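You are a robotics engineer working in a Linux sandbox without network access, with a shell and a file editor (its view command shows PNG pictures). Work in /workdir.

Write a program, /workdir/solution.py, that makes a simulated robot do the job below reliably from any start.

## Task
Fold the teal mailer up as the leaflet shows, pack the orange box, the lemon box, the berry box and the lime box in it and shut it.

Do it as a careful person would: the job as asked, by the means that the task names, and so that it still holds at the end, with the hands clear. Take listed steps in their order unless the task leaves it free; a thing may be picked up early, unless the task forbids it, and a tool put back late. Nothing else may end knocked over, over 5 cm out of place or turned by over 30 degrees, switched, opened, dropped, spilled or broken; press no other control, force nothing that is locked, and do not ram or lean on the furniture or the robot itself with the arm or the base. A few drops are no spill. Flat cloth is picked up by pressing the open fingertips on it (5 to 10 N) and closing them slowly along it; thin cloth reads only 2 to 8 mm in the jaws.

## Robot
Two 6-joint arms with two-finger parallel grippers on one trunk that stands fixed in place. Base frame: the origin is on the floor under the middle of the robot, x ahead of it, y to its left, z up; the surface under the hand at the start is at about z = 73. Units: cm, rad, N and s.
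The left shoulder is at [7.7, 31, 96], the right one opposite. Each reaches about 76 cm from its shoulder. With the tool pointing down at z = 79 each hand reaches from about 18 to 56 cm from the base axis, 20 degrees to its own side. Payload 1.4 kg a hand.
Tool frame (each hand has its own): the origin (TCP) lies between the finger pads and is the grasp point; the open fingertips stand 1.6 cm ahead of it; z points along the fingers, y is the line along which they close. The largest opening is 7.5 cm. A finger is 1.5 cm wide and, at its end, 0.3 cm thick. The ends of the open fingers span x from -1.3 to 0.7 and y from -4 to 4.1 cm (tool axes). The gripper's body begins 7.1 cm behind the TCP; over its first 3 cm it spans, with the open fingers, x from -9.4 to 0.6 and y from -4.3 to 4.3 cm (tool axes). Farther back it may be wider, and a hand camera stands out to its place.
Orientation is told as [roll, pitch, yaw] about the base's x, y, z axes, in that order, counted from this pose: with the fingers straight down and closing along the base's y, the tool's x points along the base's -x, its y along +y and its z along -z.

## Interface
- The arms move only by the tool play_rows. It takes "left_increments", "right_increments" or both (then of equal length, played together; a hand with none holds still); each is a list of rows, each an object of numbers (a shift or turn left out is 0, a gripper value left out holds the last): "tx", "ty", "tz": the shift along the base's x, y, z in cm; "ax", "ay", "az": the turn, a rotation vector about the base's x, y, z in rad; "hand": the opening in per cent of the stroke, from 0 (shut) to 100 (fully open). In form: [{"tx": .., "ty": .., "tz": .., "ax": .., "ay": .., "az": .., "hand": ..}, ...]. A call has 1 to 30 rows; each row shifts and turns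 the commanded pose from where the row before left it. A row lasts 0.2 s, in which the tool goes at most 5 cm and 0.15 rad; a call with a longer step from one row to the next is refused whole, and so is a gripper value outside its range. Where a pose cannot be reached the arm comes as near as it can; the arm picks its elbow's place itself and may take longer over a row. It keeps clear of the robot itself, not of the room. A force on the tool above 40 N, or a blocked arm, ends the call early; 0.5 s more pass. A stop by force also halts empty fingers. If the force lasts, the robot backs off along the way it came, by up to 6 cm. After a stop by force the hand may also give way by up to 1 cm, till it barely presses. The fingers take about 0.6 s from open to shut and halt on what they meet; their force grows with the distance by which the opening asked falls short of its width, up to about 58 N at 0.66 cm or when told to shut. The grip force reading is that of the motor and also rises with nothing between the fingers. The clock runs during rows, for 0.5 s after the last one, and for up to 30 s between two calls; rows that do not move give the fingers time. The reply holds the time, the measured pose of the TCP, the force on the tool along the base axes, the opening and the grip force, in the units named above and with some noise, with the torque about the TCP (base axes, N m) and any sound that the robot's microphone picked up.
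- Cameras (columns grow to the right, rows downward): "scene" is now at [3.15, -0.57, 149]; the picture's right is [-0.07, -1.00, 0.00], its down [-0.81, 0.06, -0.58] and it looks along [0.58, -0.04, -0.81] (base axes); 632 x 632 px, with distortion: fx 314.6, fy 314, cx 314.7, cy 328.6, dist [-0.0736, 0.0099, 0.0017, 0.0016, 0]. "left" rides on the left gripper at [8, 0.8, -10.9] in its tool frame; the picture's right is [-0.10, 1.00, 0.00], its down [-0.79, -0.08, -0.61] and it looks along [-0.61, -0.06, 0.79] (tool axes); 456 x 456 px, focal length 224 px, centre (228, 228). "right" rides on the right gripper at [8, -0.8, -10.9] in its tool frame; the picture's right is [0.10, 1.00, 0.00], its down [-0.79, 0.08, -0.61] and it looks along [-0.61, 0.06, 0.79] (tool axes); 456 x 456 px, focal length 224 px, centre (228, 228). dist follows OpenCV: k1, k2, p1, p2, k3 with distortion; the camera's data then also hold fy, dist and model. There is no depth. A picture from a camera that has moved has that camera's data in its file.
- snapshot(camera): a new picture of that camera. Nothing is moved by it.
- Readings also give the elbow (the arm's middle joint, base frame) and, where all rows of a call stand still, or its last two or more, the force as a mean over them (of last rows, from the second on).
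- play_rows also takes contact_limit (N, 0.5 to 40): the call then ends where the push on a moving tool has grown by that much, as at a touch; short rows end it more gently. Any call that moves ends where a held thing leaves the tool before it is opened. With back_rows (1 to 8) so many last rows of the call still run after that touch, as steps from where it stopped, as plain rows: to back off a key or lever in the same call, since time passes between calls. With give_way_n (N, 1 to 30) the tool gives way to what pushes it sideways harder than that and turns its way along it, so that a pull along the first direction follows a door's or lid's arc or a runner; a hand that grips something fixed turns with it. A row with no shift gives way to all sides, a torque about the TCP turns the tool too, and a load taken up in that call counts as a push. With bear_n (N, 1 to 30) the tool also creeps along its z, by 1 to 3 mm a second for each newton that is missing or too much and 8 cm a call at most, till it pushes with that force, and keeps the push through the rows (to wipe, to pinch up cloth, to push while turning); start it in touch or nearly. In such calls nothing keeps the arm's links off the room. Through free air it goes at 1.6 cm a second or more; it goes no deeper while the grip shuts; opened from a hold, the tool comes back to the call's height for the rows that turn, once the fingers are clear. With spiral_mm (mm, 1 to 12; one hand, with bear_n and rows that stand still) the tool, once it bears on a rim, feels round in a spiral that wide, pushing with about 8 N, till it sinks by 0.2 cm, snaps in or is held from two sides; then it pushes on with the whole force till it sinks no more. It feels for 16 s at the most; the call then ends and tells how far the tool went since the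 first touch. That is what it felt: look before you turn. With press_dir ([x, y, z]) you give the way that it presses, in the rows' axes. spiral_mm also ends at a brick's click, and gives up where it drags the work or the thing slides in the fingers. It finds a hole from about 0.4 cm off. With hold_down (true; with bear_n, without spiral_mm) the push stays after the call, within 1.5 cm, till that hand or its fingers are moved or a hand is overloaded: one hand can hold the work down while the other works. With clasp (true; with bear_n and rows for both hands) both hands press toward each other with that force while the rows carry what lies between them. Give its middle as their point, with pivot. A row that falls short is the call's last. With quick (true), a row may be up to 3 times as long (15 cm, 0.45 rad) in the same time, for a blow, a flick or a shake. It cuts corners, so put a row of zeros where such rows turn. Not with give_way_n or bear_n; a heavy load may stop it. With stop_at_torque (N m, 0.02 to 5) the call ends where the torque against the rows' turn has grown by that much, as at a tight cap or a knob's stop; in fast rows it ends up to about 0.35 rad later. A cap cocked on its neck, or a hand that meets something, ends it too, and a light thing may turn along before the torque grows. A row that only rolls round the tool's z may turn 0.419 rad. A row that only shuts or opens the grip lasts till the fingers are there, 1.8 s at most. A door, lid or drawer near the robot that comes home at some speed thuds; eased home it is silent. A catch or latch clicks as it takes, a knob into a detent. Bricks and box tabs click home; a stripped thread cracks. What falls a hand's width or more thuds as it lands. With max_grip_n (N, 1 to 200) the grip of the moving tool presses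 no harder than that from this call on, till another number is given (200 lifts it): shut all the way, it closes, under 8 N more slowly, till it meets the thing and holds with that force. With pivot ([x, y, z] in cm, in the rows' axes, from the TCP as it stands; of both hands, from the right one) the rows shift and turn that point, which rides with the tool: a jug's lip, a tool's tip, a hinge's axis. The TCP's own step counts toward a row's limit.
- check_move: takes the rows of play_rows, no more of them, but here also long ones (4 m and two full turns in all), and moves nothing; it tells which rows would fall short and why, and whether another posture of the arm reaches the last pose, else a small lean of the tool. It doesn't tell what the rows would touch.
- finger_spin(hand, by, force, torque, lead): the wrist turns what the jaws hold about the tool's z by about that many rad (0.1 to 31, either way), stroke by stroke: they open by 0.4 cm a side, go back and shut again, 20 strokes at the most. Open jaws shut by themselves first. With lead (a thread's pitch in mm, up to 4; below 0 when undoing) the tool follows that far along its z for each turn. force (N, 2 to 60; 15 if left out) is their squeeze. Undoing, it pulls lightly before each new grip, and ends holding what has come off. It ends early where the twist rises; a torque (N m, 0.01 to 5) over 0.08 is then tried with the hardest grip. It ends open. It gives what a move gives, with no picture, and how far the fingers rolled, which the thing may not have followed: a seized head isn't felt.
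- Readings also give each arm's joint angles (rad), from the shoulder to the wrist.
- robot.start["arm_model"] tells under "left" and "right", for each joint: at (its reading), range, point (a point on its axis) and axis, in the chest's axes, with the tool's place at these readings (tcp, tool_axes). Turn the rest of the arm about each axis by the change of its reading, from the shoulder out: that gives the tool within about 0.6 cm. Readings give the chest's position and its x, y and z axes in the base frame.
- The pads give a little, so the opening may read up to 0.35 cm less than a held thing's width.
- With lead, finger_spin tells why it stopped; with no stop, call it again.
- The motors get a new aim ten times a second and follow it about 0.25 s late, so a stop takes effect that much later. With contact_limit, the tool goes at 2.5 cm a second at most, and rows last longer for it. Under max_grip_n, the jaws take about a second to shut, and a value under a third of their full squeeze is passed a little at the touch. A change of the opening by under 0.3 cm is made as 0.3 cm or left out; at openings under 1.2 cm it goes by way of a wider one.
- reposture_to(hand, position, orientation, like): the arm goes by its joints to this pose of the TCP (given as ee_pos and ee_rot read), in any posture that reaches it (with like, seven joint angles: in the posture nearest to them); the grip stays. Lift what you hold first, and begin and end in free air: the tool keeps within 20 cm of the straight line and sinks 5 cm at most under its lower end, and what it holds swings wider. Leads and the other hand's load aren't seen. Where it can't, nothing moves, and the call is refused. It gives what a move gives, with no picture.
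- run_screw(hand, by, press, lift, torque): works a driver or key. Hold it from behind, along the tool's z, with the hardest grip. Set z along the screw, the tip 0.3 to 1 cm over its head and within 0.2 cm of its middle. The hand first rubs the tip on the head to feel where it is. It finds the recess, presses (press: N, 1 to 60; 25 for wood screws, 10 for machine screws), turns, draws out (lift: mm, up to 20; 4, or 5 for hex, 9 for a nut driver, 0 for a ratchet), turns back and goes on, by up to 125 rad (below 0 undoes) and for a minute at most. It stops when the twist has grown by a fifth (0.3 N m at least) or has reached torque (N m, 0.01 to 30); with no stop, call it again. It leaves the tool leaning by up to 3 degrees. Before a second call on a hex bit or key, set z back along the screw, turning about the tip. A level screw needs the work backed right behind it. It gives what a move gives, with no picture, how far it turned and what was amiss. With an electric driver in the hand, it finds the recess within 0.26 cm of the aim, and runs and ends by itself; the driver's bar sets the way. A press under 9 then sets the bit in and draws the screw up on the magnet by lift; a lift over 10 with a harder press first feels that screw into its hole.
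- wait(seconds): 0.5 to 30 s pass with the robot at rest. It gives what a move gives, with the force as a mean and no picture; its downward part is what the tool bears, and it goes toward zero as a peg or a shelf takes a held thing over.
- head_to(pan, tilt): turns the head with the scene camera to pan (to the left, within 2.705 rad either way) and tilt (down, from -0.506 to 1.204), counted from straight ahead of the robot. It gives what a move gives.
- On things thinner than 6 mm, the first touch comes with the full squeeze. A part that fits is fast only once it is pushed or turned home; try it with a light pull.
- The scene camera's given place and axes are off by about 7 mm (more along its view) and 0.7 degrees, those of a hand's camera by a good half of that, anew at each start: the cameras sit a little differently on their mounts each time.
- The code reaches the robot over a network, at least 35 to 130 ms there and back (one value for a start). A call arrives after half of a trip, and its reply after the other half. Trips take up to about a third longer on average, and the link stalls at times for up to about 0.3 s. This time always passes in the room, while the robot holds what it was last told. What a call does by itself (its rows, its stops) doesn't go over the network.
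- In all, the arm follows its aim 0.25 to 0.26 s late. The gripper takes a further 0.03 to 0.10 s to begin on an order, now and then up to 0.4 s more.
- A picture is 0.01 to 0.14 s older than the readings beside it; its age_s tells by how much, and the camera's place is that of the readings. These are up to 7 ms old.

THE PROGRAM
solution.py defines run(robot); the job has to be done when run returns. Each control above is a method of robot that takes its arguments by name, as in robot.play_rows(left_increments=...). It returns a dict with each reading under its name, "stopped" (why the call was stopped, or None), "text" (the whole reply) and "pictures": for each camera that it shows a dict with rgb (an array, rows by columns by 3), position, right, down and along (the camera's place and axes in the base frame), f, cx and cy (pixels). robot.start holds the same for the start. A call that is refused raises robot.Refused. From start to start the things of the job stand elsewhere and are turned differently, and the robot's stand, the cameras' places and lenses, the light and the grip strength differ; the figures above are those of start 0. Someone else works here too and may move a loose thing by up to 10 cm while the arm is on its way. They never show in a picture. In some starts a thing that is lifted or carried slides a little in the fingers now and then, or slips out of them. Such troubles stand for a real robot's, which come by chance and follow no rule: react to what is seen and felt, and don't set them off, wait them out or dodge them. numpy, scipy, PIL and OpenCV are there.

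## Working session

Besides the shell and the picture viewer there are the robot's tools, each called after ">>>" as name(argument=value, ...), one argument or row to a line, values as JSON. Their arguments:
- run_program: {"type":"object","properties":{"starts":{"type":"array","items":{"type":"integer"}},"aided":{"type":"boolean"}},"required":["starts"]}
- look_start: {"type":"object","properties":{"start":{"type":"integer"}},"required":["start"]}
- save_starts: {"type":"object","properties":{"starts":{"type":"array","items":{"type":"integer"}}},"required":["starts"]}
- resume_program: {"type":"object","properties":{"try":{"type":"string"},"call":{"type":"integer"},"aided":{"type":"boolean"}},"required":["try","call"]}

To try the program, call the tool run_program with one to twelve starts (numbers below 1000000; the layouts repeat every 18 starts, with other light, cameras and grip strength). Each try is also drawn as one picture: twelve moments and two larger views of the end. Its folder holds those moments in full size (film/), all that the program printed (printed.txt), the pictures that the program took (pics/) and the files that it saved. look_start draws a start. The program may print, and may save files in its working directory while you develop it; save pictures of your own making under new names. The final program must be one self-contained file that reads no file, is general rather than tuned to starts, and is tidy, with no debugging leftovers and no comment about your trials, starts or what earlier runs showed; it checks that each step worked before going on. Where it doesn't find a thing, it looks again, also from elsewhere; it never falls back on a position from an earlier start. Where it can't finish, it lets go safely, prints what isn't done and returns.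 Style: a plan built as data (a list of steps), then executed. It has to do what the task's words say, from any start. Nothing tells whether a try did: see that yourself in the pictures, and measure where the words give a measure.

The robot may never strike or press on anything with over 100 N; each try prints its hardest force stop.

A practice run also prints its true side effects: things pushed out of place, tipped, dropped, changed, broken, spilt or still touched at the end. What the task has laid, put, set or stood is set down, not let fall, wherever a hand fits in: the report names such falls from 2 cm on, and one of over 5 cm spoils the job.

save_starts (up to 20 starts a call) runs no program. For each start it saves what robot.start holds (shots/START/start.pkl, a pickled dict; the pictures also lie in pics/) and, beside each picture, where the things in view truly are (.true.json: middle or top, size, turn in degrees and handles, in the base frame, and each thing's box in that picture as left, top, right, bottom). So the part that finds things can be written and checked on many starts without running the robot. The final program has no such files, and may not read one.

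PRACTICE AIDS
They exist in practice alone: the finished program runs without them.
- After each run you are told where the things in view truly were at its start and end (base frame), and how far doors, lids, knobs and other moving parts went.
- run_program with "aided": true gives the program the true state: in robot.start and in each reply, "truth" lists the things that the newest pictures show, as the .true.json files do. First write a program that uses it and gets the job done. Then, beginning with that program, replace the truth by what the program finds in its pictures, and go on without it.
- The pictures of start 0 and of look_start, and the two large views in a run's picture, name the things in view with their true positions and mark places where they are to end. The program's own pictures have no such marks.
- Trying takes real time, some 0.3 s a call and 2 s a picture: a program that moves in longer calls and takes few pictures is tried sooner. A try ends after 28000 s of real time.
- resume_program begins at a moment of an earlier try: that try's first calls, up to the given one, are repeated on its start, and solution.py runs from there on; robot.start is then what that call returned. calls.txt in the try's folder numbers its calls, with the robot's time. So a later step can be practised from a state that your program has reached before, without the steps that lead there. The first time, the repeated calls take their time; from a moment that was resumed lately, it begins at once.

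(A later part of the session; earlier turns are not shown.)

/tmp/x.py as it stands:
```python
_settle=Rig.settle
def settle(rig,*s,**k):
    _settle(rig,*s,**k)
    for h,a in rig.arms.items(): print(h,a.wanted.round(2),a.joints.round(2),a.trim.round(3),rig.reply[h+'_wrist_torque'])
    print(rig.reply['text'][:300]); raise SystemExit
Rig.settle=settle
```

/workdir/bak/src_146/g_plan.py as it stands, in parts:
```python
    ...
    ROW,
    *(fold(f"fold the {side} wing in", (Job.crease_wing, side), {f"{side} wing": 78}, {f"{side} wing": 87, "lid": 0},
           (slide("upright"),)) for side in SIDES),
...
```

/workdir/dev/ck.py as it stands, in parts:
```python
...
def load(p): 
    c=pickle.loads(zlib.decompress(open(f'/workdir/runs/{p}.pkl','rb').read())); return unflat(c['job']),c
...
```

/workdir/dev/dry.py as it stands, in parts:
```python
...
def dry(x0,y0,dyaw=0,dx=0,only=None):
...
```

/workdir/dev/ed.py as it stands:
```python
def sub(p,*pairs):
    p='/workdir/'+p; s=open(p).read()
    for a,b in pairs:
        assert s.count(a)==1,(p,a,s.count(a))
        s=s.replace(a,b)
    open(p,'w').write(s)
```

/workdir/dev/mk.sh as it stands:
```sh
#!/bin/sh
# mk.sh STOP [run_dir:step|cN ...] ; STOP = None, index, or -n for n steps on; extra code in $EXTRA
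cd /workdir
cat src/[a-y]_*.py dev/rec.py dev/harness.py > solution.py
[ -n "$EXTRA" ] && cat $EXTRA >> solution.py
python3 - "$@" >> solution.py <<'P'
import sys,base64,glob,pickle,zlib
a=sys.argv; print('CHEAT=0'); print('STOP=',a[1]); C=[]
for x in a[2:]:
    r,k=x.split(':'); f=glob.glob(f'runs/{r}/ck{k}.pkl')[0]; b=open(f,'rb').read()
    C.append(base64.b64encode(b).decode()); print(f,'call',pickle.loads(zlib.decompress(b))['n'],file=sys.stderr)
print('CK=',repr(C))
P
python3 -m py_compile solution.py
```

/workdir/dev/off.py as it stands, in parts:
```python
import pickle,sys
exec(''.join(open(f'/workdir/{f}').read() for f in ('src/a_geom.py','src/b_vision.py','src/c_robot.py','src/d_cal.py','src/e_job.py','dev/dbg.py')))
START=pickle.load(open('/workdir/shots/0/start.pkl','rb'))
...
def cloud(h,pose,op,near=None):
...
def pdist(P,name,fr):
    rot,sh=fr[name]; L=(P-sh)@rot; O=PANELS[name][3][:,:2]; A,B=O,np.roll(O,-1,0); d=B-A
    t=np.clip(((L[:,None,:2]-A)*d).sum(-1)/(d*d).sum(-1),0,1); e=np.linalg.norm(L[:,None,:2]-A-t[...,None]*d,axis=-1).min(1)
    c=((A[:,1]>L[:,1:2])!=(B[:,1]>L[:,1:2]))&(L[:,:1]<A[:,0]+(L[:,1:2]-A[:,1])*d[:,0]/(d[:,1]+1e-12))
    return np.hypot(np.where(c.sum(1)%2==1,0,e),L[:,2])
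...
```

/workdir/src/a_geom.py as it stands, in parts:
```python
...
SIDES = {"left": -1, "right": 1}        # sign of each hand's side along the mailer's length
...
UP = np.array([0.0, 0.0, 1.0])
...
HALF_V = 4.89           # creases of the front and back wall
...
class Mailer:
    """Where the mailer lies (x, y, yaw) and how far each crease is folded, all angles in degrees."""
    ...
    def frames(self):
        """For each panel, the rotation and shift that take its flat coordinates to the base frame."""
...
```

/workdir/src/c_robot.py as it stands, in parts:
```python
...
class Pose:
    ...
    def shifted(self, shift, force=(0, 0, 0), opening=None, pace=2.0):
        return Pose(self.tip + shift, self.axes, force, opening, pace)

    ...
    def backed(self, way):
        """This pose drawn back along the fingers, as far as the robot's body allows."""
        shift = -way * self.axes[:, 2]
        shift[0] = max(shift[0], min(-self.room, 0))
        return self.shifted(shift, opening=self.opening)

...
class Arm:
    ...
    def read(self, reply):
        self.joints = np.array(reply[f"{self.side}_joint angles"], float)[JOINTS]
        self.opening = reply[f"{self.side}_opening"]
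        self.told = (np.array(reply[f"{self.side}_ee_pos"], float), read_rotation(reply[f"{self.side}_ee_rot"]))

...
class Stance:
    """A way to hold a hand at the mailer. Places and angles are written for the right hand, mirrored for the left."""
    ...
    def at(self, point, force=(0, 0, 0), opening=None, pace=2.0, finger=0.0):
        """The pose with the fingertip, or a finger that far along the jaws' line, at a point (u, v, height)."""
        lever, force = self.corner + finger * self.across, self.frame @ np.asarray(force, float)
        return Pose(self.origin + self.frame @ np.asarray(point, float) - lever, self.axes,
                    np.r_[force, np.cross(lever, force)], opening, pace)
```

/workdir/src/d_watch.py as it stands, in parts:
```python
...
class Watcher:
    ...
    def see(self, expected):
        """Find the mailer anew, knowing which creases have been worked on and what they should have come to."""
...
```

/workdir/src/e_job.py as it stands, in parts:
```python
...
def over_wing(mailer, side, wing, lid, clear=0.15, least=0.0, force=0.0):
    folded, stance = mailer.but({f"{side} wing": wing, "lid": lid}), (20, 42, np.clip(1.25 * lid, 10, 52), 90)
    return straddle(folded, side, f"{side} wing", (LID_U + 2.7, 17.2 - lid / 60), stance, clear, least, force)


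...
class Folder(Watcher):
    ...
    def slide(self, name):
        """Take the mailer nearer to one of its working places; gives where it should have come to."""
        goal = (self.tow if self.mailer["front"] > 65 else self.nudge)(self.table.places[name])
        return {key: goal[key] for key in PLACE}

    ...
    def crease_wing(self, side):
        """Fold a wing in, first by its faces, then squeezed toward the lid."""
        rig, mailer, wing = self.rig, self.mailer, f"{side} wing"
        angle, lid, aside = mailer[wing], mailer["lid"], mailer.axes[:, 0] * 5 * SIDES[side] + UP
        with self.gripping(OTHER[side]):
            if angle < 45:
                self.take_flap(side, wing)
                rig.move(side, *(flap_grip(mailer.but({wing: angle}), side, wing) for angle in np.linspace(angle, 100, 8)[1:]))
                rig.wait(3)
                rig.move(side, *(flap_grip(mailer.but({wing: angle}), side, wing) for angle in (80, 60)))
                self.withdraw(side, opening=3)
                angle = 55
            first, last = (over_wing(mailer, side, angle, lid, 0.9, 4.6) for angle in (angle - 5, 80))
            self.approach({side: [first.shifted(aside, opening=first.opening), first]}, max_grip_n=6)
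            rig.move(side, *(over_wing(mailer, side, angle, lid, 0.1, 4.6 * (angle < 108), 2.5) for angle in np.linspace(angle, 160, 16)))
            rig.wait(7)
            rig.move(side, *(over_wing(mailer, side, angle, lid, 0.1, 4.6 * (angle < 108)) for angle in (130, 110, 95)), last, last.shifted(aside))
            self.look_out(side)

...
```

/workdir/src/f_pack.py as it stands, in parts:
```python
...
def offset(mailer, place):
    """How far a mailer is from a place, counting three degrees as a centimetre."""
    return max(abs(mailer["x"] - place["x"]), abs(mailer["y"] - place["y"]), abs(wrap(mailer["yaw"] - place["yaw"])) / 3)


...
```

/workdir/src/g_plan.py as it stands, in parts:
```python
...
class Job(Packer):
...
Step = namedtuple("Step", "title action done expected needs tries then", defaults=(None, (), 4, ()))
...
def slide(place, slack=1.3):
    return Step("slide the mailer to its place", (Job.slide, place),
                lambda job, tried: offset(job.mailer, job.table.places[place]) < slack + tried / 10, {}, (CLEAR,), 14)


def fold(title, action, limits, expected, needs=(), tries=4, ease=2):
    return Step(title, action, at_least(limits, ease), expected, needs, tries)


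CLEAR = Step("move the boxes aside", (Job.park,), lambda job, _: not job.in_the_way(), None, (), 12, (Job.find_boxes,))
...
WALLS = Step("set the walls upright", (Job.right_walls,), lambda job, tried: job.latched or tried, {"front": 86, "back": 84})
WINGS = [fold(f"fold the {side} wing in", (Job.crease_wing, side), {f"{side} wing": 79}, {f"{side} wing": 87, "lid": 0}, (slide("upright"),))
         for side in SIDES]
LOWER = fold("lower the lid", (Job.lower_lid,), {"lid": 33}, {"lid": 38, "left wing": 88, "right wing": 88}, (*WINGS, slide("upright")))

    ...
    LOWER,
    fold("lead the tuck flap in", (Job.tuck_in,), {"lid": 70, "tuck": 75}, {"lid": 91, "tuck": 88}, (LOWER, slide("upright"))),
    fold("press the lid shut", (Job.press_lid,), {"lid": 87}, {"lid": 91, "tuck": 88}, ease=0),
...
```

```bash
cd /workdir; cat dev/peek3.py; cat dev/film.py; cat > /tmp/w.py <<'E'
import pickle,glob,sys
for d in sorted(glob.glob('/workdir/runs/1[34]*/see.pkl')):
    f=open(d,'rb'); o=[]
    while 1:
        try: r=pickle.load(f)
        except EOFError: break
        t=r['truth']
        if not t: continue
        if r['tag'].startswith('crease_wing'): o.append('%s%.0f'%(r['tag'][12],t[r['tag'][12:]+' wing']))
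        if r['tag'].startswith('crease_tuck'): o.append('t%.0f'%t['tuck'])
        if r['tag'].startswith('lower_lid'): o.append('L%.0f/%.0f/%.0f/%.0f'%(t['lid'],t['tuck'],t['left wing'],t['right wing']))
    if o: print(d.split('/')[3],*o)
E
python3 /tmp/w.py
```

```text
# PEEK=(tag prefix, rows per chunk, cameras, keys); only while PON[0]
_play=Rig.play; PON=[True]
def play(rig,tracks,holding=False,**o):
    if not PON[0] or not TAG[0].startswith(PEEK[0]): return _play(rig,tracks,holding,**o)
    count=max(map(len,tracks.values())); full={h:[row_at(r,(k+1)/count) for k in range(count)] for h,r in tracks.items()}
    for k in range(0,count,PEEK[1]):
        _play(rig,{h:r[k:k+PEEK[1]] for h,r in full.items()},holding,**o); peek(rig,*tracks)
def peek(rig,*sides):
    t={}; tag=TAG[0]; TAG[0]='peek'
    for c in PEEK[2]: rig.look(c); t.update(truth_of(rig.robot.last))
    TAG[0]=tag; m=gauged(TRUTH); f=lambda v,p=1:','.join(f'{x:.{p}f}' for x in v)
    say('  ',rig.robot.n,*[f"{h[0]} {f(m.local(a.pose.tip))} e{f((a.pose.tip-a.goal.tip)@m.axes)} o{a.opening:.1f} F{f(np.array(rig.reply[h+'_contact_force'])@m.axes,0)}" for h,a in rig.arms.items() if h in sides],brief({k:t[k] for k in PEEK[3] if k in t}))
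Rig.play=play
exec(open('/workdir/dev/lab.py').read())
# film.py run camera n0 n1 step [cols size x0 y0 w]
a=sys.argv; R=[r for r in records(a[1]) if r['camera']==a[2] and int(a[3])<=r['n']<=int(a[4])][::int(a[5])]
cols,size,x0,y0,w=map(int,a[6:11]) if len(a)>6 else (5,260,212,210,208) if a[2]=='scene' else (5,260,0,0,456)
ims=[]
for r in R:
    im=cv2.resize(view_of(r).rgb[y0:y0+w,x0:x0+w],(size,size),interpolation=cv2.INTER_CUBIC); im=(255*(im/255)**.7).astype(np.uint8)
    cv2.putText(im,str(r['n']),(3,14),0,.5,(255,0,0),1); ims.append(im)
sheet(ims,cols)
142_start18 l86 r86 t69 L27/69/86/86
142_start27 l80 r83 t70 L6/70/80/83 L28/70/80/83
142_start28 l87 r90 t69 L29/69/87/90
142_start32 l86 r88 t71 L26/71/86/88
142_start33 l85 r88 t69 L27/69/85/88
142_start34 l86 r87 t69 L25/69/86/87 L28/69/86/87
142_start35 l80 r87 t68 L28/68/81/87
143_start27 L6/70/80/83
147_start27 l95 r102 t59 L40/59/95/102
148_start33 l102 r97 t57 L41/57/102/97
149_start34 l102 r102 t57 t58 L40/58/102/102
```

```bash
cd /workdir; cat > /tmp/e.py <<'E'
exec(open('/workdir/dev/ed.py').read())
sub('src/e_job.py',("4.6 * (angle < 108), 2.5) for angle in np.linspace(angle, 160, 16)))","4.6 * (angle < 108), 1.6) for angle in np.linspace(angle, 150, 14)))"))
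sub('src/g_plan.py',('(LOWER, slide("upright"))','(LOWER, slide("upright", 3))'),('{f"{side} wing": 79}','{f"{side} wing": 78}'))
E
python3 /tmp/e.py; cp dev/peek3.py /tmp/x.py; echo "PEEK=(('lower_lid',),5,('scene',),('x','y','yaw','lid','tuck','left wing','right wing'))" >> /tmp/x.py; EXTRA=/tmp/x.py sh dev/mk.sh None 142_start27:c823 142_start34:c828
```

```text
runs/142_start27/ckc823.pkl call 823
runs/142_start34/ckc828.pkl call 828
```

>>> resume_program(
  try="142_start27",
  call=823,
  aided=true,
)

```text
start 27: the program ran to its end; ended at 1584 s after 91 calls; force stops 0; side effects: none; picture: runs/150_start27/film.png
truly, at the start (base frame, cm): teal mailer middle [28.0, -2.5, 73.1], turned -90.0 degrees; orange box middle [39.0, 30.8, 73.9], turned 124.0 degrees; teal mailer inside top [28.4, -2.5, 73.2], turned -90.0 degrees; lemon box middle [38.3, -18.2, 73.9], turned -162.0 degrees; berry box middle [50.4, 26.1, 73.9], turned -176.0 degrees; lime box middle [52.3, -29.6, 73.9], turned 120.0 degrees; teal mailer right back ear middle [35.2, -12.6, 73.1], turned to 0.0 degrees (shut 90.0, open 0.0); teal mailer right wall top middle [28.0, -16.0, 73.1], turned to -0.0 degrees (shut 90.0, open 0.0); teal mailer right inner wall middle [28.0, -18.7, 73.1], turned to -0.0 degrees (shut 90.0, open 0.0); teal mailer right outer wall middle [28.0, -13.3, 73.1], turned to -0.0 degrees (shut 90.0, open 0.0); teal mailer right lid wing middle [42.9, -11.8, 73.1], turned to 0.0 degrees (shut 90.0, open 0.0); teal mailer back wall middle [35.4, -2.5, 73.1], turned to -0.0 degrees (shut 90.0, open 0.0); teal mailer right front ear middle [20.8, -12.6, 73.1], turned to -0.0 degrees (shut 90.0, open 0.0); teal mailer lid middle [42.7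, -2.5, 73.1], turned to -0.0 degrees (shut 90.0, open 0.0); mill crank middle [39.0, 50.3, 76.1], turned -90.0 degrees; teal mailer tuck flap middle [49.7, -2.5, 73.1], turned to -0.0 degrees (shut 90.0, open 0.0)
truly, at the end (base frame, cm): cracked liner middle [39.5, -49.0, 81.7], turned 90.0 degrees; flask cup middle [37.5, -65.0, 89.6], turned -90.0 degrees; mill crank middle [39.0, 50.3, 76.1], turned -90.0 degrees; domed thumb nut middle [45.0, 47.0, 75.0], turned 90.0 degrees; ring burr middle [33.5, 58.5, 74.3], turned -120.0 degrees; parts board middle [45.0, 50.0, 74.1], turned -90.0 degrees; mill spindle middle [51.0, 53.5, 80.0], turned 90.0 degrees; setting wheel middle [45.0, 53.3, 74.4], turned 90.0 degrees; flask casing middle [37.5, -65.0, 80.5], turned -90.0 degrees; cone burr middle [51.0, 47.0, 75.1], turned 90.0 degrees; mill body middle [47.0, 70.0, 76.5], turned -90.0 degrees; teal mailer right wall top middle [44.3, -9.2, 78.1], turned to 92.8 degrees (shut 90.0, open 0.0); teal mailer left wall top middle [44.8, 6.9, 78.1], turned to 88.6 degrees (shut 90.0, open 0.0); teal mailer right outer wall middle [44.3, -9.4, 75.6], turned to 89.5 degrees (shut 90.0, open 0.0); teal mailer right inner wall middle [44.3, -8.9, 75.6], turned to 86.4 degrees (shut 90.0, open 0.0); teal mailer left outer wall middle [44.8, 7.2, 75.6], turned to 89.5 degrees (shut 90.0, open 0.0)
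truly, parts that move: teal mailer right back ear turns from 90 (shut) to 0 (open) degrees: 0 at the start, 0 to 0 on the way, 0 at the end; teal mailer right wall top turns from 90 (shut) to 0 (open) degrees: -0 at the start, -0 to 92.9 on the way, 92.8 at the end; teal mailer right inner wall turns from 90 (shut) to 0 (open) degrees: -0 at the start, -0 to 86.4 on the way, 86.4 at the end; teal mailer right outer wall turns from 90 (shut) to 0 (open) degrees: -0 at the start, -0 to 89.5 on the way, 89.5 at the end; teal mailer right lid wing turns from 90 (shut) to 0 (open) degrees: 0 at the start, 0 to 99.2 on the way, 88.8 at the end; teal mailer back wall turns from 90 (shut) to 0 (open) degrees: -0 at the start, -0 to -0 on the way, -0 at the end; teal mailer right front ear turns from 90 (shut) to 0 (open) degrees: -0 at the start, -0 to -0 on the way, -0 at the end; teal mailer lid turns from 90 (shut) to 0 (open) degrees: -0 at the start, -10.5 to 91.1 on the way, 91.1 at the end
DONE 26
c 914 cpu 8 {}
```

>>> resume_program(
  try="142_start34",
  call=828,
  aided=true,
)

```text
start 34: the program ran to its end; ended at 1668 s after 141 calls; force stops 0; side effects: none; picture: runs/151_start34/film.png
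truly, at the start (base frame, cm): teal mailer middle [33.4, -9.3, 73.1], turned -75.0 degrees; orange box middle [48.0, 18.7, 73.9], turned -109.0 degrees; teal mailer inside top [33.8, -9.2, 73.2], turned -75.0 degrees; lemon box middle [34.1, -36.2, 73.9], turned -3.0 degrees; berry box middle [50.1, 8.5, 74.0], turned -152.0 degrees; lime box middle [51.2, -33.7, 73.9], turned -22.0 degrees; mill crank middle [44.0, 45.3, 76.1], turned -90.0 degrees; teal mailer right front ear middle [29.1, -21.0, 73.1], turned to -0.0 degrees (shut 90.0, open 0.0); ring burr middle [38.5, 53.5, 74.3], turned -120.0 degrees; teal mailer right wall top middle [37.0, -22.4, 73.1], turned to -0.0 degrees (shut 90.0, open 0.0); teal mailer right outer wall middle [36.3, -19.8, 73.1], turned to -0.0 degrees (shut 90.0, open 0.0); teal mailer right inner wall middle [37.7, -25.0, 73.1], turned to -0.0 degrees (shut 90.0, open 0.0); domed thumb nut middle [50.0, 42.0, 75.0], turned 90.0 degrees; setting wheel middle [50.0, 48.3, 74.4], turned 90.0 degrees; mill spindle middle [56.0, 48.5, 80.0], turned 90.0 degrees; teal mailer right back ear middle [43.1, -17.2, 73.1], turned to 0.0 degrees (shut 90.0, open 0.0)
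truly, at the end (base frame, cm): cracked liner middle [44.5, -54.0, 81.7], turned 90.0 degrees; mill crank middle [44.0, 45.3, 76.1], turned -90.0 degrees; ring burr middle [38.5, 53.5, 74.3], turned -120.0 degrees; domed thumb nut middle [50.0, 42.0, 75.0], turned 90.0 degrees; flask cup middle [42.5, -70.0, 89.6], turned -90.0 degrees; setting wheel middle [50.0, 48.3, 74.4], turned 90.0 degrees; parts board middle [50.0, 45.0, 74.1], turned -90.0 degrees; mill spindle middle [56.0, 48.5, 80.0], turned 90.0 degrees; cone burr middle [56.0, 42.0, 75.1], turned 90.0 degrees; flask casing middle [42.5, -70.0, 80.5], turned -90.0 degrees; teal mailer right wall top middle [45.0, -11.3, 78.1], turned to 91.9 degrees (shut 90.0, open 0.0); teal mailer right lid wing middle [44.5, -10.8, 77.0], turned to 88.4 degrees (shut 90.0, open 0.0); teal mailer right outer wall middle [45.0, -11.5, 75.6], turned to 89.5 degrees (shut 90.0, open 0.0); mill body middle [52.0, 65.0, 76.5], turned -90.0 degrees; teal mailer tuck flap middle [39.3, -3.9, 77.3], turned to 98.0 degrees (shut 90.0, open 0.0)
truly, parts that move: teal mailer right front ear turns from 90 (shut) to 0 (open) degrees: -0 at the start, -0 to -0 on the way, -0 at the end; teal mailer right wall top turns from 90 (shut) to 0 (open) degrees: -0 at the start, -0 to 93.3 on the way, 91.9 at the end; teal mailer right outer wall turns from 90 (shut) to 0 (open) degrees: -0 at the start, -0 to 90.4 on the way, 89.5 at the end; teal mailer right inner wall turns from 90 (shut) to 0 (open) degrees: -0 at the start, -0 to 87.3 on the way, 87.2 at the end; teal mailer right back ear turns from 90 (shut) to 0 (open) degrees: 0 at the start, 0 to 0 on the way, 0 at the end; teal mailer left lid wing turns from 90 (shut) to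 0 (open) degrees: 0.1 at the start, 0 to 145.3 on the way, 88.5 at the end; teal mailer right lid wing turns from 90 (shut) to 0 (open) degrees: 0.5 at the start, -0.2 to 147.6 on the way, 88.4 at the end; teal mailer left wall top turns from 90 (shut) to 0 (open) degrees: 92.8 at the start, 90.7 to 92.8 on the way, 90.7 at the end
FAILED 25 could not press the lid shut
c 969 cpu 21 {'press_lid': 4}
```

```bash
cd /workdir; for r in runs/150* runs/151*; do echo $r; grep -v "mailer has moved" $r/log.txt | cut -c1-190 | head -40; done
```

```text
runs/150_start27
== 23 c824
[c824 t1483] lower_lid
   826 l -14.3,4.7,14.4 e0.2,0.3,-0.2 o4.4 F0,-4,0 r 14.7,4.8,14.3 e0.1,0.1,-0.3 o4.5 F0,-4,-1 x=42.7 y=-0.7 yaw=-91 lid=-10 tuck=70 lw=80 rw=76
   828 l -13.3,5.9,13.5 e0.1,0.1,-0.3 o4.4 F0,-5,-0 r 13.5,6.1,13.6 e0.2,0.1,-0.3 o4.5 F0,-4,-0 x=42.7 y=-0.7 yaw=-91 lid=-10 tuck=70 lw=80 rw=76
   830 l -10.0,6.1,13.0 e0.3,0.3,-0.2 o4.4 F-1,-4,-0 r 10.2,6.5,13.3 e-0.0,0.6,0.1 o4.5 F1,-2,-0 x=42.7 y=-0.7 yaw=-91 lid=-10 tuck=70 lw=80 rw=76
   832 l -8.1,6.0,12.7 e0.3,0.2,-0.2 o4.4 F-1,-2,0 r 8.4,6.2,12.9 e0.1,0.3,0.0 o4.5 F1,-3,0 x=42.7 y=-0.7 yaw=-91 lid=-10 tuck=70 lw=80 rw=76
   834 l -8.5,5.5,12.4 e-0.1,-0.3,-0.5 o4.4 F1,5,-0 r 8.4,5.5,12.4 e0.1,-0.4,-0.5 o4.5 F1,-2,-1 x=42.7 y=-0.7 yaw=-91 lid=-10 tuck=70 lw=80 rw=76
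   836 l -8.3,5.9,12.7 e0.0,0.1,-0.2 o4.4 F0,-0,-1 r 8.3,6.0,12.8 e0.0,0.1,-0.1 o4.5 F-0,-4,-2 x=42.7 y=-0.7 yaw=-91 lid=-10 tuck=70 lw=80 rw=76
   838 l -8.3,5.9,13.0 e0.1,0.0,0.1 o4.4 F0,-3,-2 r 8.2,6.0,12.9 e-0.1,0.1,0.1 o4.5 F-0,-2,-1 x=42.7 y=-0.7 yaw=-91 lid=-10 tuck=70 lw=80 rw=76
   841 l -7.1,4.2,12.9 e0.2,0.2,0.5 o3.1 F1,4,0 r 7.0,4.4,12.7 e-0.2,0.3,0.3 o3.1 F-0,6,1 x=42.7 y=-0.7 yaw=-91 lid=-4 tuck=70 lw=95 rw=92
   843 l -7.2,2.2,11.8 e0.1,0.2,0.5 o3.1 F1,4,-1 r 6.8,2.4,11.8 e-0.3,0.3,0.5 o3.1 F-0,5,1 x=42.6 y=-0.8 yaw=-91 lid=11 tuck=70 lw=94 rw=93
   845 l -7.1,1.2,11.1 e0.3,0.4,0.7 o3.1 F-0,3,0 r 6.9,1.4,11.1 e-0.3,0.5,0.7 o3.1 F-1,4,-2 x=42.6 y=-0.8 yaw=-91 lid=22 tuck=70 lw=95 rw=93
   847 l -7.0,-0.2,10.0 e0.3,0.7,0.9 o3.1 F-3,-1,5 r 6.8,0.2,9.9 e-0.3,0.5,0.9 o3.1 F1,-0,1 x=43.0 y=-0.8 yaw=-93 lid=36 tuck=70 lw=97 rw=96
   849 l -7.0,-1.9,7.8 e0.5,0.4,0.7 o3.1 F-1,2,1 r 6.8,-1.6,7.7 e-0.2,0.4,0.5 o3.1 F-1,-0,1 x=44.2 y=-1.0 yaw=-92 lid=54 tuck=70 lw=96 rw=97
   851 l -11.6,-2.1,10.4 e0.0,-0.1,0.0 o4.0 F1,2,-2 x=44.2 y=-1.0 yaw=-92 lid=54 tuck=70 lw=88 rw=97
   853 l -8.1,-1.9,13.0 e0.2,0.0,0.3 o0.0 F-1,0,0 x=44.2 y=-1.0 yaw=-92 lid=53 tuck=70 lw=88 rw=97
   855 l -3.3,-2.0,13.3 e0.1,-0.2,-0.2 o0.0 F-1,-1,0 x=44.2 y=-1.0 yaw=-92 lid=53 tuck=70 lw=88 rw=97
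   857 l -3.4,-1.9,11.1 e0.0,-0.1,0.1 o0.0 F0,0,1 x=44.2 y=-1.0 yaw=-92 lid=53 tuck=70 lw=88 rw=97
   859 l -3.4,-2.8,9.7 e-0.1,0.1,0.0 o0.0 F0,3,1 x=44.2 y=-1.0 yaw=-92 lid=59 tuck=70 lw=88 rw=99
   861 r 11.0,-1.3,9.4 e-0.1,0.2,0.3 o4.0 F-2,0,-2 x=44.2 y=-1.0 yaw=-92 lid=59 tuck=70 lw=88 rw=88
   863 r 12.7,-1.3,9.6 e-0.1,0.1,0.3 o4.0 F-2,3,-3 x=44.2 y=-1.0 yaw=-92 lid=59 tuck=70 lw=88 rw=88
   865 l -3.4,-3.6,8.6 e-0.0,0.0,0.2 o0.0 F-1,-1,2 x=44.2 y=-1.0 yaw=-92 lid=67 tuck=70 lw=88 rw=88
   868 l -3.2,-1.9,11.1 e0.2,0.3,0.5 o0.0 F1,-0,-0 x=44.2 y=-1.0 yaw=-92 lid=49 tuck=70 lw=88 rw=88
   870 l -4.5,-0.0,13.4 e0.1,0.3,0.3 o0.0 F2,2,-1 x=44.2 y=-1.0 yaw=-92 lid=40 tuck=70 lw=87 rw=87
   872 l -7.9,-0.2,16.3 e0.1,0.2,0.4 o0.0 F1,3,-2 x=44.2 y=-1.0 yaw=-92 lid=40 tuck=70 lw=87 rw=87
   874 l -14.1,-2.7,15.9 e0.2,0.1,-0.4 o7.5 F-0,4,1 r 16.9,-0.9,11.3 e0.1,0.4,0.1 o7.5 F-0,1,-2 x=44.2 y=-1.0 yaw=-92 lid=40 tuck=70 lw=87 rw=87
   876 l -19.0,-5.3,16.0 e0.2,0.1,-0.3 o7.5 F0,2,-1 r 20.1,-4.3,16.3 e0.2,0.2,0.0 o7.5 F-1,-1,-2 x=44.2 y=-1.0 yaw=-92 lid=40 tuck=70 lw=87 rw=87
     -> front=90 back=90 lid=43 tuck=62 lfe=90 lbe=90 lo=90 lr=90 li=90 lw=83 rfe=90 rbe=90 ro=90 rr=90 ri=90 rw=82 x=43.6 y=-0.8 yaw=-92 ERR tuck-8 rw-5
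== 24 c879
[c879 t1526] tuck_in
     -> lid=93 tuck=84 lw=79 rw=79 x=44.0 ERR tuck-5 lw-10 rw-10
== 25 c913
runs/151_start34
== 23 c829
[c829 t1488] lower_lid
   831 l -14.2,4.2,14.2 e0.1,0.1,-0.2 o4.5 F-1,-5,-0 r 14.9,4.3,14.5 e0.1,0.2,0.0 o4.5 F1,1,1 x=42.4 y=-3.5 yaw=-87 lid=-7 tuck=69 lw=86 rw=81
   833 l -13.4,5.4,13.6 e-0.0,0.0,-0.0 o4.5 F-1,-5,-2 r 13.4,5.4,13.7 e0.1,0.0,-0.0 o4.5 F-0,-6,-1 x=42.4 y=-3.5 yaw=-87 lid=-7 tuck=69 lw=86 rw=81
   835 l -10.1,5.6,13.1 e0.1,0.2,0.1 o4.5 F-1,-1,-0 r 10.2,5.2,12.8 e0.1,-0.2,-0.3 o4.5 F0,-1,1 x=42.4 y=-3.5 yaw=-87 lid=-7 tuck=69 lw=86 rw=81
   837 l -8.3,5.6,12.7 e0.1,0.2,0.0 o4.5 F-1,-3,1 r 8.4,5.3,12.4 e0.1,-0.1,-0.2 o4.5 F0,-1,1 x=42.4 y=-3.5 yaw=-87 lid=-7 tuck=69 lw=86 rw=81
   839 l -8.5,5.3,12.4 e-0.1,-0.1,-0.3 o4.5 F1,4,-1 r 8.2,5.4,12.5 e-0.0,0.0,-0.1 o4.5 F-0,1,-2 x=42.4 y=-3.5 yaw=-87 lid=-7 tuck=69 lw=86 rw=81
   841 l -8.6,5.2,12.5 e-0.2,-0.2,-0.2 o4.5 F-1,-1,-2 r 8.4,5.1,12.6 e0.1,-0.3,-0.1 o4.5 F-1,0,-0 x=42.4 y=-3.5 yaw=-87 lid=-7 tuck=69 lw=86 rw=81
   843 l -8.4,5.5,12.8 e0.0,0.1,0.1 o4.5 F-0,-2,-1 r 8.3,5.4,12.6 e-0.0,0.0,-0.1 o4.5 F-0,4,-0 x=42.4 y=-3.5 yaw=-87 lid=-7 tuck=69 lw=86 rw=81
   846 l -6.9,4.1,12.7 e0.3,0.5,0.5 o3.0 F1,4,0 r 7.1,4.0,12.4 e-0.2,0.4,0.2 o3.1 F1,3,0 x=42.4 y=-3.4 yaw=-87 tuck=69 lw=100 rw=96
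   848 l -6.9,2.4,12.0 e0.3,0.3,0.8 o3.0 F1,3,0 r 7.1,2.5,11.8 e-0.2,0.4,0.5 o3.1 F1,2,0 x=42.3 y=-3.4 yaw=-87 lid=11 tuck=69 lw=99 rw=97
   850 l -6.8,1.8,11.3 e0.4,0.7,0.8 o3.0 F1,3,2 r 7.1,1.6,11.4 e-0.2,0.7,0.9 o3.1 F-1,3,0 x=42.3 y=-3.4 yaw=-86 lid=20 tuck=69 lw=101 rw=98
   852 l -6.8,0.6,10.6 e0.4,0.6,1.2 o3.0 F-1,0,2 r 7.0,0.6,10.6 e-0.3,0.8,1.3 o3.1 F3,-1,5 x=42.4 y=-3.4 yaw=-86 lid=32 tuck=69 lw=103 rw=100
   854 l -6.8,-1.5,7.8 e0.4,0.3,0.7 o3.0 F-1,0,2 r 7.1,-1.7,7.9 e-0.2,0.6,0.8 o3.1 F0,1,2 x=43.8 y=-3.3 yaw=-85 lid=54 tuck=69 lw=99 rw=98
   856 l -11.0,-1.0,10.9 e0.4,0.1,0.6 o4.0 F3,1,-0 x=43.7 y=-3.3 yaw=-85 lid=54 tuck=69 lw=88 rw=98
   858 l -7.8,-1.3,12.9 e0.2,-0.1,0.2 o0.0 F-2,-3,-1 x=43.7 y=-3.3 yaw=-85 lid=54 tuck=69 lw=88 rw=98
   860 l -3.0,-1.3,13.6 e0.1,0.0,0.1 o0.0 F1,1,2 x=43.7 y=-3.3 yaw=-85 lid=54 tuck=69 lw=88 rw=98
   862 l -2.9,-1.4,11.1 e0.2,-0.0,0.1 o0.0 F0,1,1 x=43.7 y=-3.3 yaw=-85 lid=54 tuck=69 lw=88 rw=98
   864 l -3.1,-2.3,9.9 e0.1,0.2,0.1 o0.0 F-1,2,0 x=43.7 y=-3.3 yaw=-85 lid=58 tuck=69 lw=88 rw=99
   866 r 11.4,-1.6,9.5 e0.0,0.3,0.5 o4.0 F-1,2,-2 x=43.7 y=-3.3 yaw=-85 lid=58 tuck=69 lw=88 rw=88
   868 r 13.0,-1.8,9.5 e-0.0,0.1,0.2 o4.0 F0,1,-2 x=43.7 y=-3.3 yaw=-85 lid=58 tuck=69 lw=88 rw=88
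   870 l -3.1,-3.2,8.6 e0.1,-0.1,0.1 o0.0 F0,1,2 x=43.7 y=-3.3 yaw=-85 lid=68 tuck=69 lw=88 rw=88
   873 l -2.9,-1.2,11.2 e0.3,0.5,0.6 o0.0 F-0,-1,-0 x=43.7 y=-3.3 yaw=-85 lid=48 tuck=69 lw=87 rw=87
   875 l -4.3,0.1,13.1 e-0.0,-0.1,0.0 o0.0 F1,1,-0 x=43.7 y=-3.3 yaw=-85 lid=40 tuck=69 lw=86 rw=87
   877 l -7.8,0.0,15.9 e-0.0,-0.3,0.0 o0.0 F0,-1,-1 x=43.7 y=-3.3 yaw=-85 lid=40 tuck=69 lw=86 rw=87
   879 l -13.8,-1.5,16.3 e0.1,0.1,0.0 o7.5 F2,3,-0 r 17.5,-2.6,11.2 e0.1,0.3,-0.1 o7.5 F0,-1,-1 x=43.7 y=-3.3 yaw=-85 lid=40 tuck=69 lw=86 rw=87
   881 l -18.8,-3.7,16.4 e0.1,0.2,0.1 o7.5 F1,3,-1 r 20.3,-6.6,16.3 e0.2,0.3,0.0 o7.5 F-0,-0,-2 x=43.7 y=-3.3 yaw=-85 lid=40 tuck=69 lw=86 rw=87
     -> front=90 back=90 lid=42 tuck=67 lfe=90 lbe=90 lo=90 lr=90 li=90 lw=87 rfe=90 rbe=90 ro=90 rr=90 ri=90 rw=86 x=43.8 y=-3.9 yaw=-85 ERR 
== 24 c884
[c884 t1531] tuck_in
     -> lid=83 tuck=95 lw=72 rw=77 x=44.2 ERR lw-16 rw-11
== 25 c917
[c917 t1581] press_lid
     -> lid=83 tuck=94 rw=67 ERR lw-16 rw-21
[c930 t1602] press_lid
     -> lid=83 tuck=94 rw=65 ERR lw-16 rw-23
[c943 t1622] press_lid
     -> lid=83 tuck=95 ERR lw-16 rw-22
[c956 t1643] press_lid
     -> lid=83 tuck=95 ERR lw-16 rw-22
```

```bash
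cd /workdir; sed -n 1,60p dev/off.py | cut -c1-220
```

```text
import pickle,sys
exec(''.join(open(f'/workdir/{f}').read() for f in ('src/a_geom.py','src/b_vision.py','src/c_robot.py','src/d_cal.py','src/e_job.py','dev/dbg.py')))
START=pickle.load(open('/workdir/shots/0/start.pkl','rb'))
ARMS={h:Arm(START,h) for h in SIDES}
from scipy.spatial import cKDTree
def _box(x0,x1,y0,y1,s0,s1,h=0.6):
    g=lambda a,b:np.linspace(a,b,max(2,int((b-a)/h)+1))
    P=np.stack(np.meshgrid(g(x0,x1),g(y0,y1),g(s0,s1),indexing='ij'),-1)
    k=np.zeros(P.shape[:3],bool); k[[0,-1]]=k[:,[0,-1]]=k[:,:,[0,-1]]=True
    return P[k]
def _finger():
    P=[]
    for s in np.arange(0,8.71,0.3):
        w=np.interp(s,[0,5.1,6.2,6.9],[1.1,4.6,6.6,9.9]); t=np.interp(s,[0,2,3.5,5,7,8.7],[.25,.55,1.0,1.7,2.7,2.9])
        for x in np.linspace(0.55-w,0.55,int(w/.35)+2): P+=[(x,0,s),(x,t,s)]
        for y in np.arange(.3,t,.35): P+=[(.55,y,s),(.55-w,y,s)]
    return np.array(P)
FING=_finger()
_a=np.linspace(0,2*np.pi,20,endpoint=False)
PARTS={'body':_box(-9.4,.6,-4.5,4.5,8.7,11.5),'motor':np.array([(-4.4+3*np.cos(a),3*np.sin(a),s) for a in _a for s in np.arange(11.5,19,1)]),
 'cam':np.vstack([_box(6.5,9.8,-2,2,11,14.2),_box(-1,7,-.4,.4,12.3,13)])}
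_sph=unit(np.random.default_rng(0).normal(size=(80,3)))
def cloud(h,pose,op,near=None):
    f=lambda P:pose.tip+(P*[1,1,-1])@pose.axes.T
    C={k:f(v) for k,v in PARTS.items()}
    F=np.vstack([FING+[0,op/2,0],FING*[1,-1,1]-[0,op/2,0]])
    C['tip']=f(F[F[:,2]<1.6]); C['fing']=f(F[F[:,2]>=1.6])
    q=ARMS[h].solve(pose,near,margin=0.0)
    if q is not None:
        p=ARMS[h].chain.links(q)[2]
        C['wrist']=np.vstack([c+3.8*_sph for c in (p[3],p[4],p[5],(p[3]+p[4])/2,(p[4]+p[5])/2)])
        C['arm']=np.vstack([p[k]+t*(p[k+1]-p[k])+3.5*_sph[:40] for k in (1,2) for t in np.linspace(0,1,8)])
    return C,q
def pdist(P,name,fr):
    rot,sh=fr[name]; L=(P-sh)@rot; O=PANELS[name][3][:,:2]; A,B=O,np.roll(O,-1,0); d=B-A
    t=np.clip(((L[:,None,:2]-A)*d).sum(-1)/(d*d).sum(-1),0,1); e=np.linalg.norm(L[:,None,:2]-A-t[...,None]*d,axis=-1).min(1)
    c=((A[:,1]>L[:,1:2])!=(B[:,1]>L[:,1:2]))&(L[:,:1]<A[:,0]+(L[:,1:2]-A[:,1])*d[:,0]/(d[:,1]+1e-12))
    return np.hypot(np.where(c.sum(1)%2==1,0,e),L[:,2])
def check(m,hands,tag='',lim=0.6,quiet=False):
    "hands: side -> (pose, opening)"
    fr=m.frames(); out=[]; Cs={}
    for h,(pose,op) in hands.items():
        C,q=cloud(h,pose,op); Cs[h]=C
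        if q is None: out.append(f'{h[0]}:UNREACH')
        else:
            lo,hi=ARMS[h].chain.limits.T; lo=lo.copy(); lo[2]=.35; mg=np.degrees(np.minimum(q-lo,hi-q))
            if mg.min()<8: out.append(f'{h[0]}:j{mg.argmin()}={mg.min():.0f}')
        for k,P in C.items():
            z=P[:,2].min()-TABLE_Z
            if k not in('tip','fing') and z<2 or k=='fing' and z<0.3: out.append(f'{h[0]}.{k}-table {z:.1f}')
            if k in('wrist','motor','body','cam'):
                d=np.hypot(np.maximum(P[:,0]-16,0),np.maximum(np.abs(P[:,2]-89)-1.5,0)).min()
                if d<3: out.append(f'{h[0]}.{k}-plate {d:.1f}')
            if k=='tip': continue
            for n in PANELS:
                d=pdist(P,n,fr).min()
                if d<lim: out.append(f"{h[0]}.{k}-{''.join(w[0] for w in n.split()) if ' ' in n else n} {d:.1f}")
    if len(Cs)==2:
        d=cKDTree(np.vstack(list(Cs['left'].values()))).query(np.vstack(list(Cs['right'].values())))[0].min()
        if d<4: out.append(f'HANDS {d:.1f}')
```

```bash
cd /workdir; cat > /tmp/t.py <<'E'
__name__='x'
exec(open('/workdir/dev/dry.py').read())
base={f'{s} {p}':90 for s in SIDES for p in ('outer','rim','inner','front ear','back ear')}|dict(x=43,y=0,yaw=-90,back=90,front=90)
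def gap(m,pose,op):
    C,_=cloud('right',pose,op); fr=m.frames()
    return min((pdist(P,n,fr).min(),k,n) for k,P in C.items() for n in ('lid','tuck','right wing'))
for lid,tuck in ((40,69),(50,75),(28,69),(0,69),(40,55)):
  m=Mailer(base|{'lid':lid,'tuck':tuck,'left wing':88,'right wing':88})
  for u,z,yaw,pitch in ((5,3.5,0,45),(6,3.5,0,45),(6,3.5,0,52),(5.5,3.8,0,54),(6.3,3.8,0,54)):
    p=Stance(m,'right',yaw,pitch).at([u,-HALF_V,z])
    print(lid,tuck,u,z,pitch,[ '%.1f %s %s'%gap(m,q,o) for q,o in ((p,0),(p,3.2),(p.backed(3),3.2),(p.backed(6),3.2),(p.shifted(2.5*UP).backed(8),3.2))])
E
python3 /tmp/t.py
```

```text
40 69 5 3.5 45 ['0.0 fing tuck', '0.0 fing right wing', '0.0 fing right wing', '0.9 tip right wing', '2.9 tip tuck']
40 69 6 3.5 45 ['0.0 fing tuck', '0.0 fing lid', '0.1 tip right wing', '1.9 tip right wing', '3.9 tip lid']
40 69 6 3.5 52 ['0.1 fing tuck', '0.0 fing right wing', '0.6 tip right wing', '2.4 tip right wing', '4.4 tip right wing']
40 69 5.5 3.8 54 ['0.0 fing tuck', '0.0 fing lid', '0.2 tip right wing', '2.1 tip right wing', '4.2 tip right wing']
40 69 6.3 3.8 54 ['0.5 fing right wing', '0.0 fing right wing', '0.9 tip right wing', '2.9 tip right wing', '4.9 tip right wing']
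50 75 5 3.5 45 ['0.0 fing tuck', '0.0 fing tuck', '0.0 fing right wing', '0.9 tip right wing', '2.8 tip lid']
50 75 6 3.5 45 ['0.0 fing tuck', '0.0 fing right wing', '0.0 tip right wing', '1.9 tip right wing', '3.7 tip lid']
50 75 6 3.5 52 ['0.1 fing tuck', '0.0 fing right wing', '0.1 tip right wing', '2.5 tip right wing', '4.2 tip lid']
50 75 5.5 3.8 54 ['0.0 fing tuck', '0.0 fing right wing', '0.0 tip right wing', '2.2 tip right wing', '4.0 tip lid']
50 75 6.3 3.8 54 ['0.4 fing right wing', '0.0 fing right wing', '0.5 tip right wing', '3.0 tip right wing', '4.7 tip lid']
28 69 5 3.5 45 ['0.0 fing tuck', '0.0 fing tuck', '0.1 fing right wing', '1.2 tip right wing', '3.1 tip tuck']
28 69 6 3.5 45 ['0.0 fing tuck', '0.0 fing tuck', '0.4 fing right wing', '2.2 tip right wing', '4.0 tip right wing']
28 69 6 3.5 52 ['0.0 fing tuck', '0.0 fing right wing', '1.2 fing right wing', '2.9 tip right wing', '4.4 tip right wing']
28 69 5.5 3.8 54 ['0.0 fing tuck', '0.0 fing right wing', '0.8 fing right wing', '2.5 tip right wing', '4.2 tip right wing']
28 69 6.3 3.8 54 ['0.3 fing tuck', '0.0 fing right wing', '1.6 fing right wing', '3.2 tip right wing', '4.9 tip right wing']
0 69 5 3.5 45 ['1.1 body tuck', '1.1 body tuck', '1.6 fing tuck', '3.4 fing right wing', '4.4 tip right wing']
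0 69 6 3.5 45 ['1.2 body tuck', '1.1 fing tuck', '1.8 fing tuck', '4.0 fing right wing', '5.0 tip right wing']
0 69 6 3.5 52 ['1.6 body tuck', '1.4 fing right wing', '2.6 fing tuck', '4.6 tip right wing', '5.5 tip right wing']
0 69 5.5 3.8 54 ['1.7 body tuck', '1.4 fing right wing', '2.7 fing right wing', '4.4 tip right wing', '5.3 tip right wing']
0 69 6.3 3.8 54 ['2.1 body tuck', '1.5 fing right wing', '3.2 fing right wing', '4.9 tip right wing', '5.9 tip right wing']
40 55 5 3.5 45 ['0.0 fing tuck', '0.0 fing tuck', '0.0 fing right wing', '0.9 tip right wing', '2.9 tip tuck']
40 55 6 3.5 45 ['0.0 fing tuck', '0.0 fing tuck', '0.1 tip right wing', '1.9 tip right wing', '3.9 tip lid']
40 55 6 3.5 52 ['0.1 fing tuck', '0.0 fing right wing', '0.6 tip right wing', '2.4 tip right wing', '4.4 tip right wing']
40 55 5.5 3.8 54 ['0.1 fing tuck', '0.0 fing lid', '0.2 tip right wing', '2.1 tip right wing', '4.2 tip right wing']
40 55 6.3 3.8 54 ['0.5 fing tuck', '0.0 fing right wing', '0.9 tip right wing', '2.9 tip right wing', '4.9 tip right wing']
```

```bash
cd /workdir; cat > /tmp/e.py <<'E'
exec(open('/workdir/dev/ed.py').read())
sub('src/e_job.py',("17.2 - lid / 60","17.2"))
sub('src/g_plan.py',('(LOWER, slide("upright", 3))','(LOWER,)'),
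('''WINGS = [fold(f"fold the {side} wing in", (Job.crease_wing, side), {f"{side} wing": 78}, {f"{side} wing": 87, "lid": 0}, (slide("upright"),))
         for side in SIDES]
''',''),('(*WINGS, slide("upright"))','(slide("upright"),)'),
('''    *WINGS,
''','''    *(fold(f"fold the {side} wing in", (Job.crease_wing, side), {f"{side} wing": 78}, {f"{side} wing": 88, "lid": 0},
           (slide("upright"),)) for side in SIDES),
'''),
('''    return Step("slide the mailer to its place", (Job.slide, place),
                lambda job, tried: offset(job.mailer, job.table.places[place]) < slack + tried / 10, {}, (CLEAR,), 14)
''','''    def done(job, tried):
        return offset(job.mailer, job.table.places[place]) < slack + tried / 10 or job.packed and job.mailer["lid"] > 20

    return Step("slide the mailer to its place", (Job.slide, place), done, {}, (CLEAR,), 14)
'''))
E
python3 /tmp/e.py; python3 dev/dry.py "35.5,2,-3,1 35.5,-5,3,1" lower_lid crease_wing tuck_in; sh dev/mk.sh None
```

```text
x0,y0 35.5 2.0 -3.0 1.0
   tuck_in {'l~lid': 1.5, 'l~left wing': 1.5}
x0,y0 35.5 -5.0 3.0 1.0
   crease_wing right {'r.j5': 2.2}
   lower_lid {'r.j5': 4.0}
```

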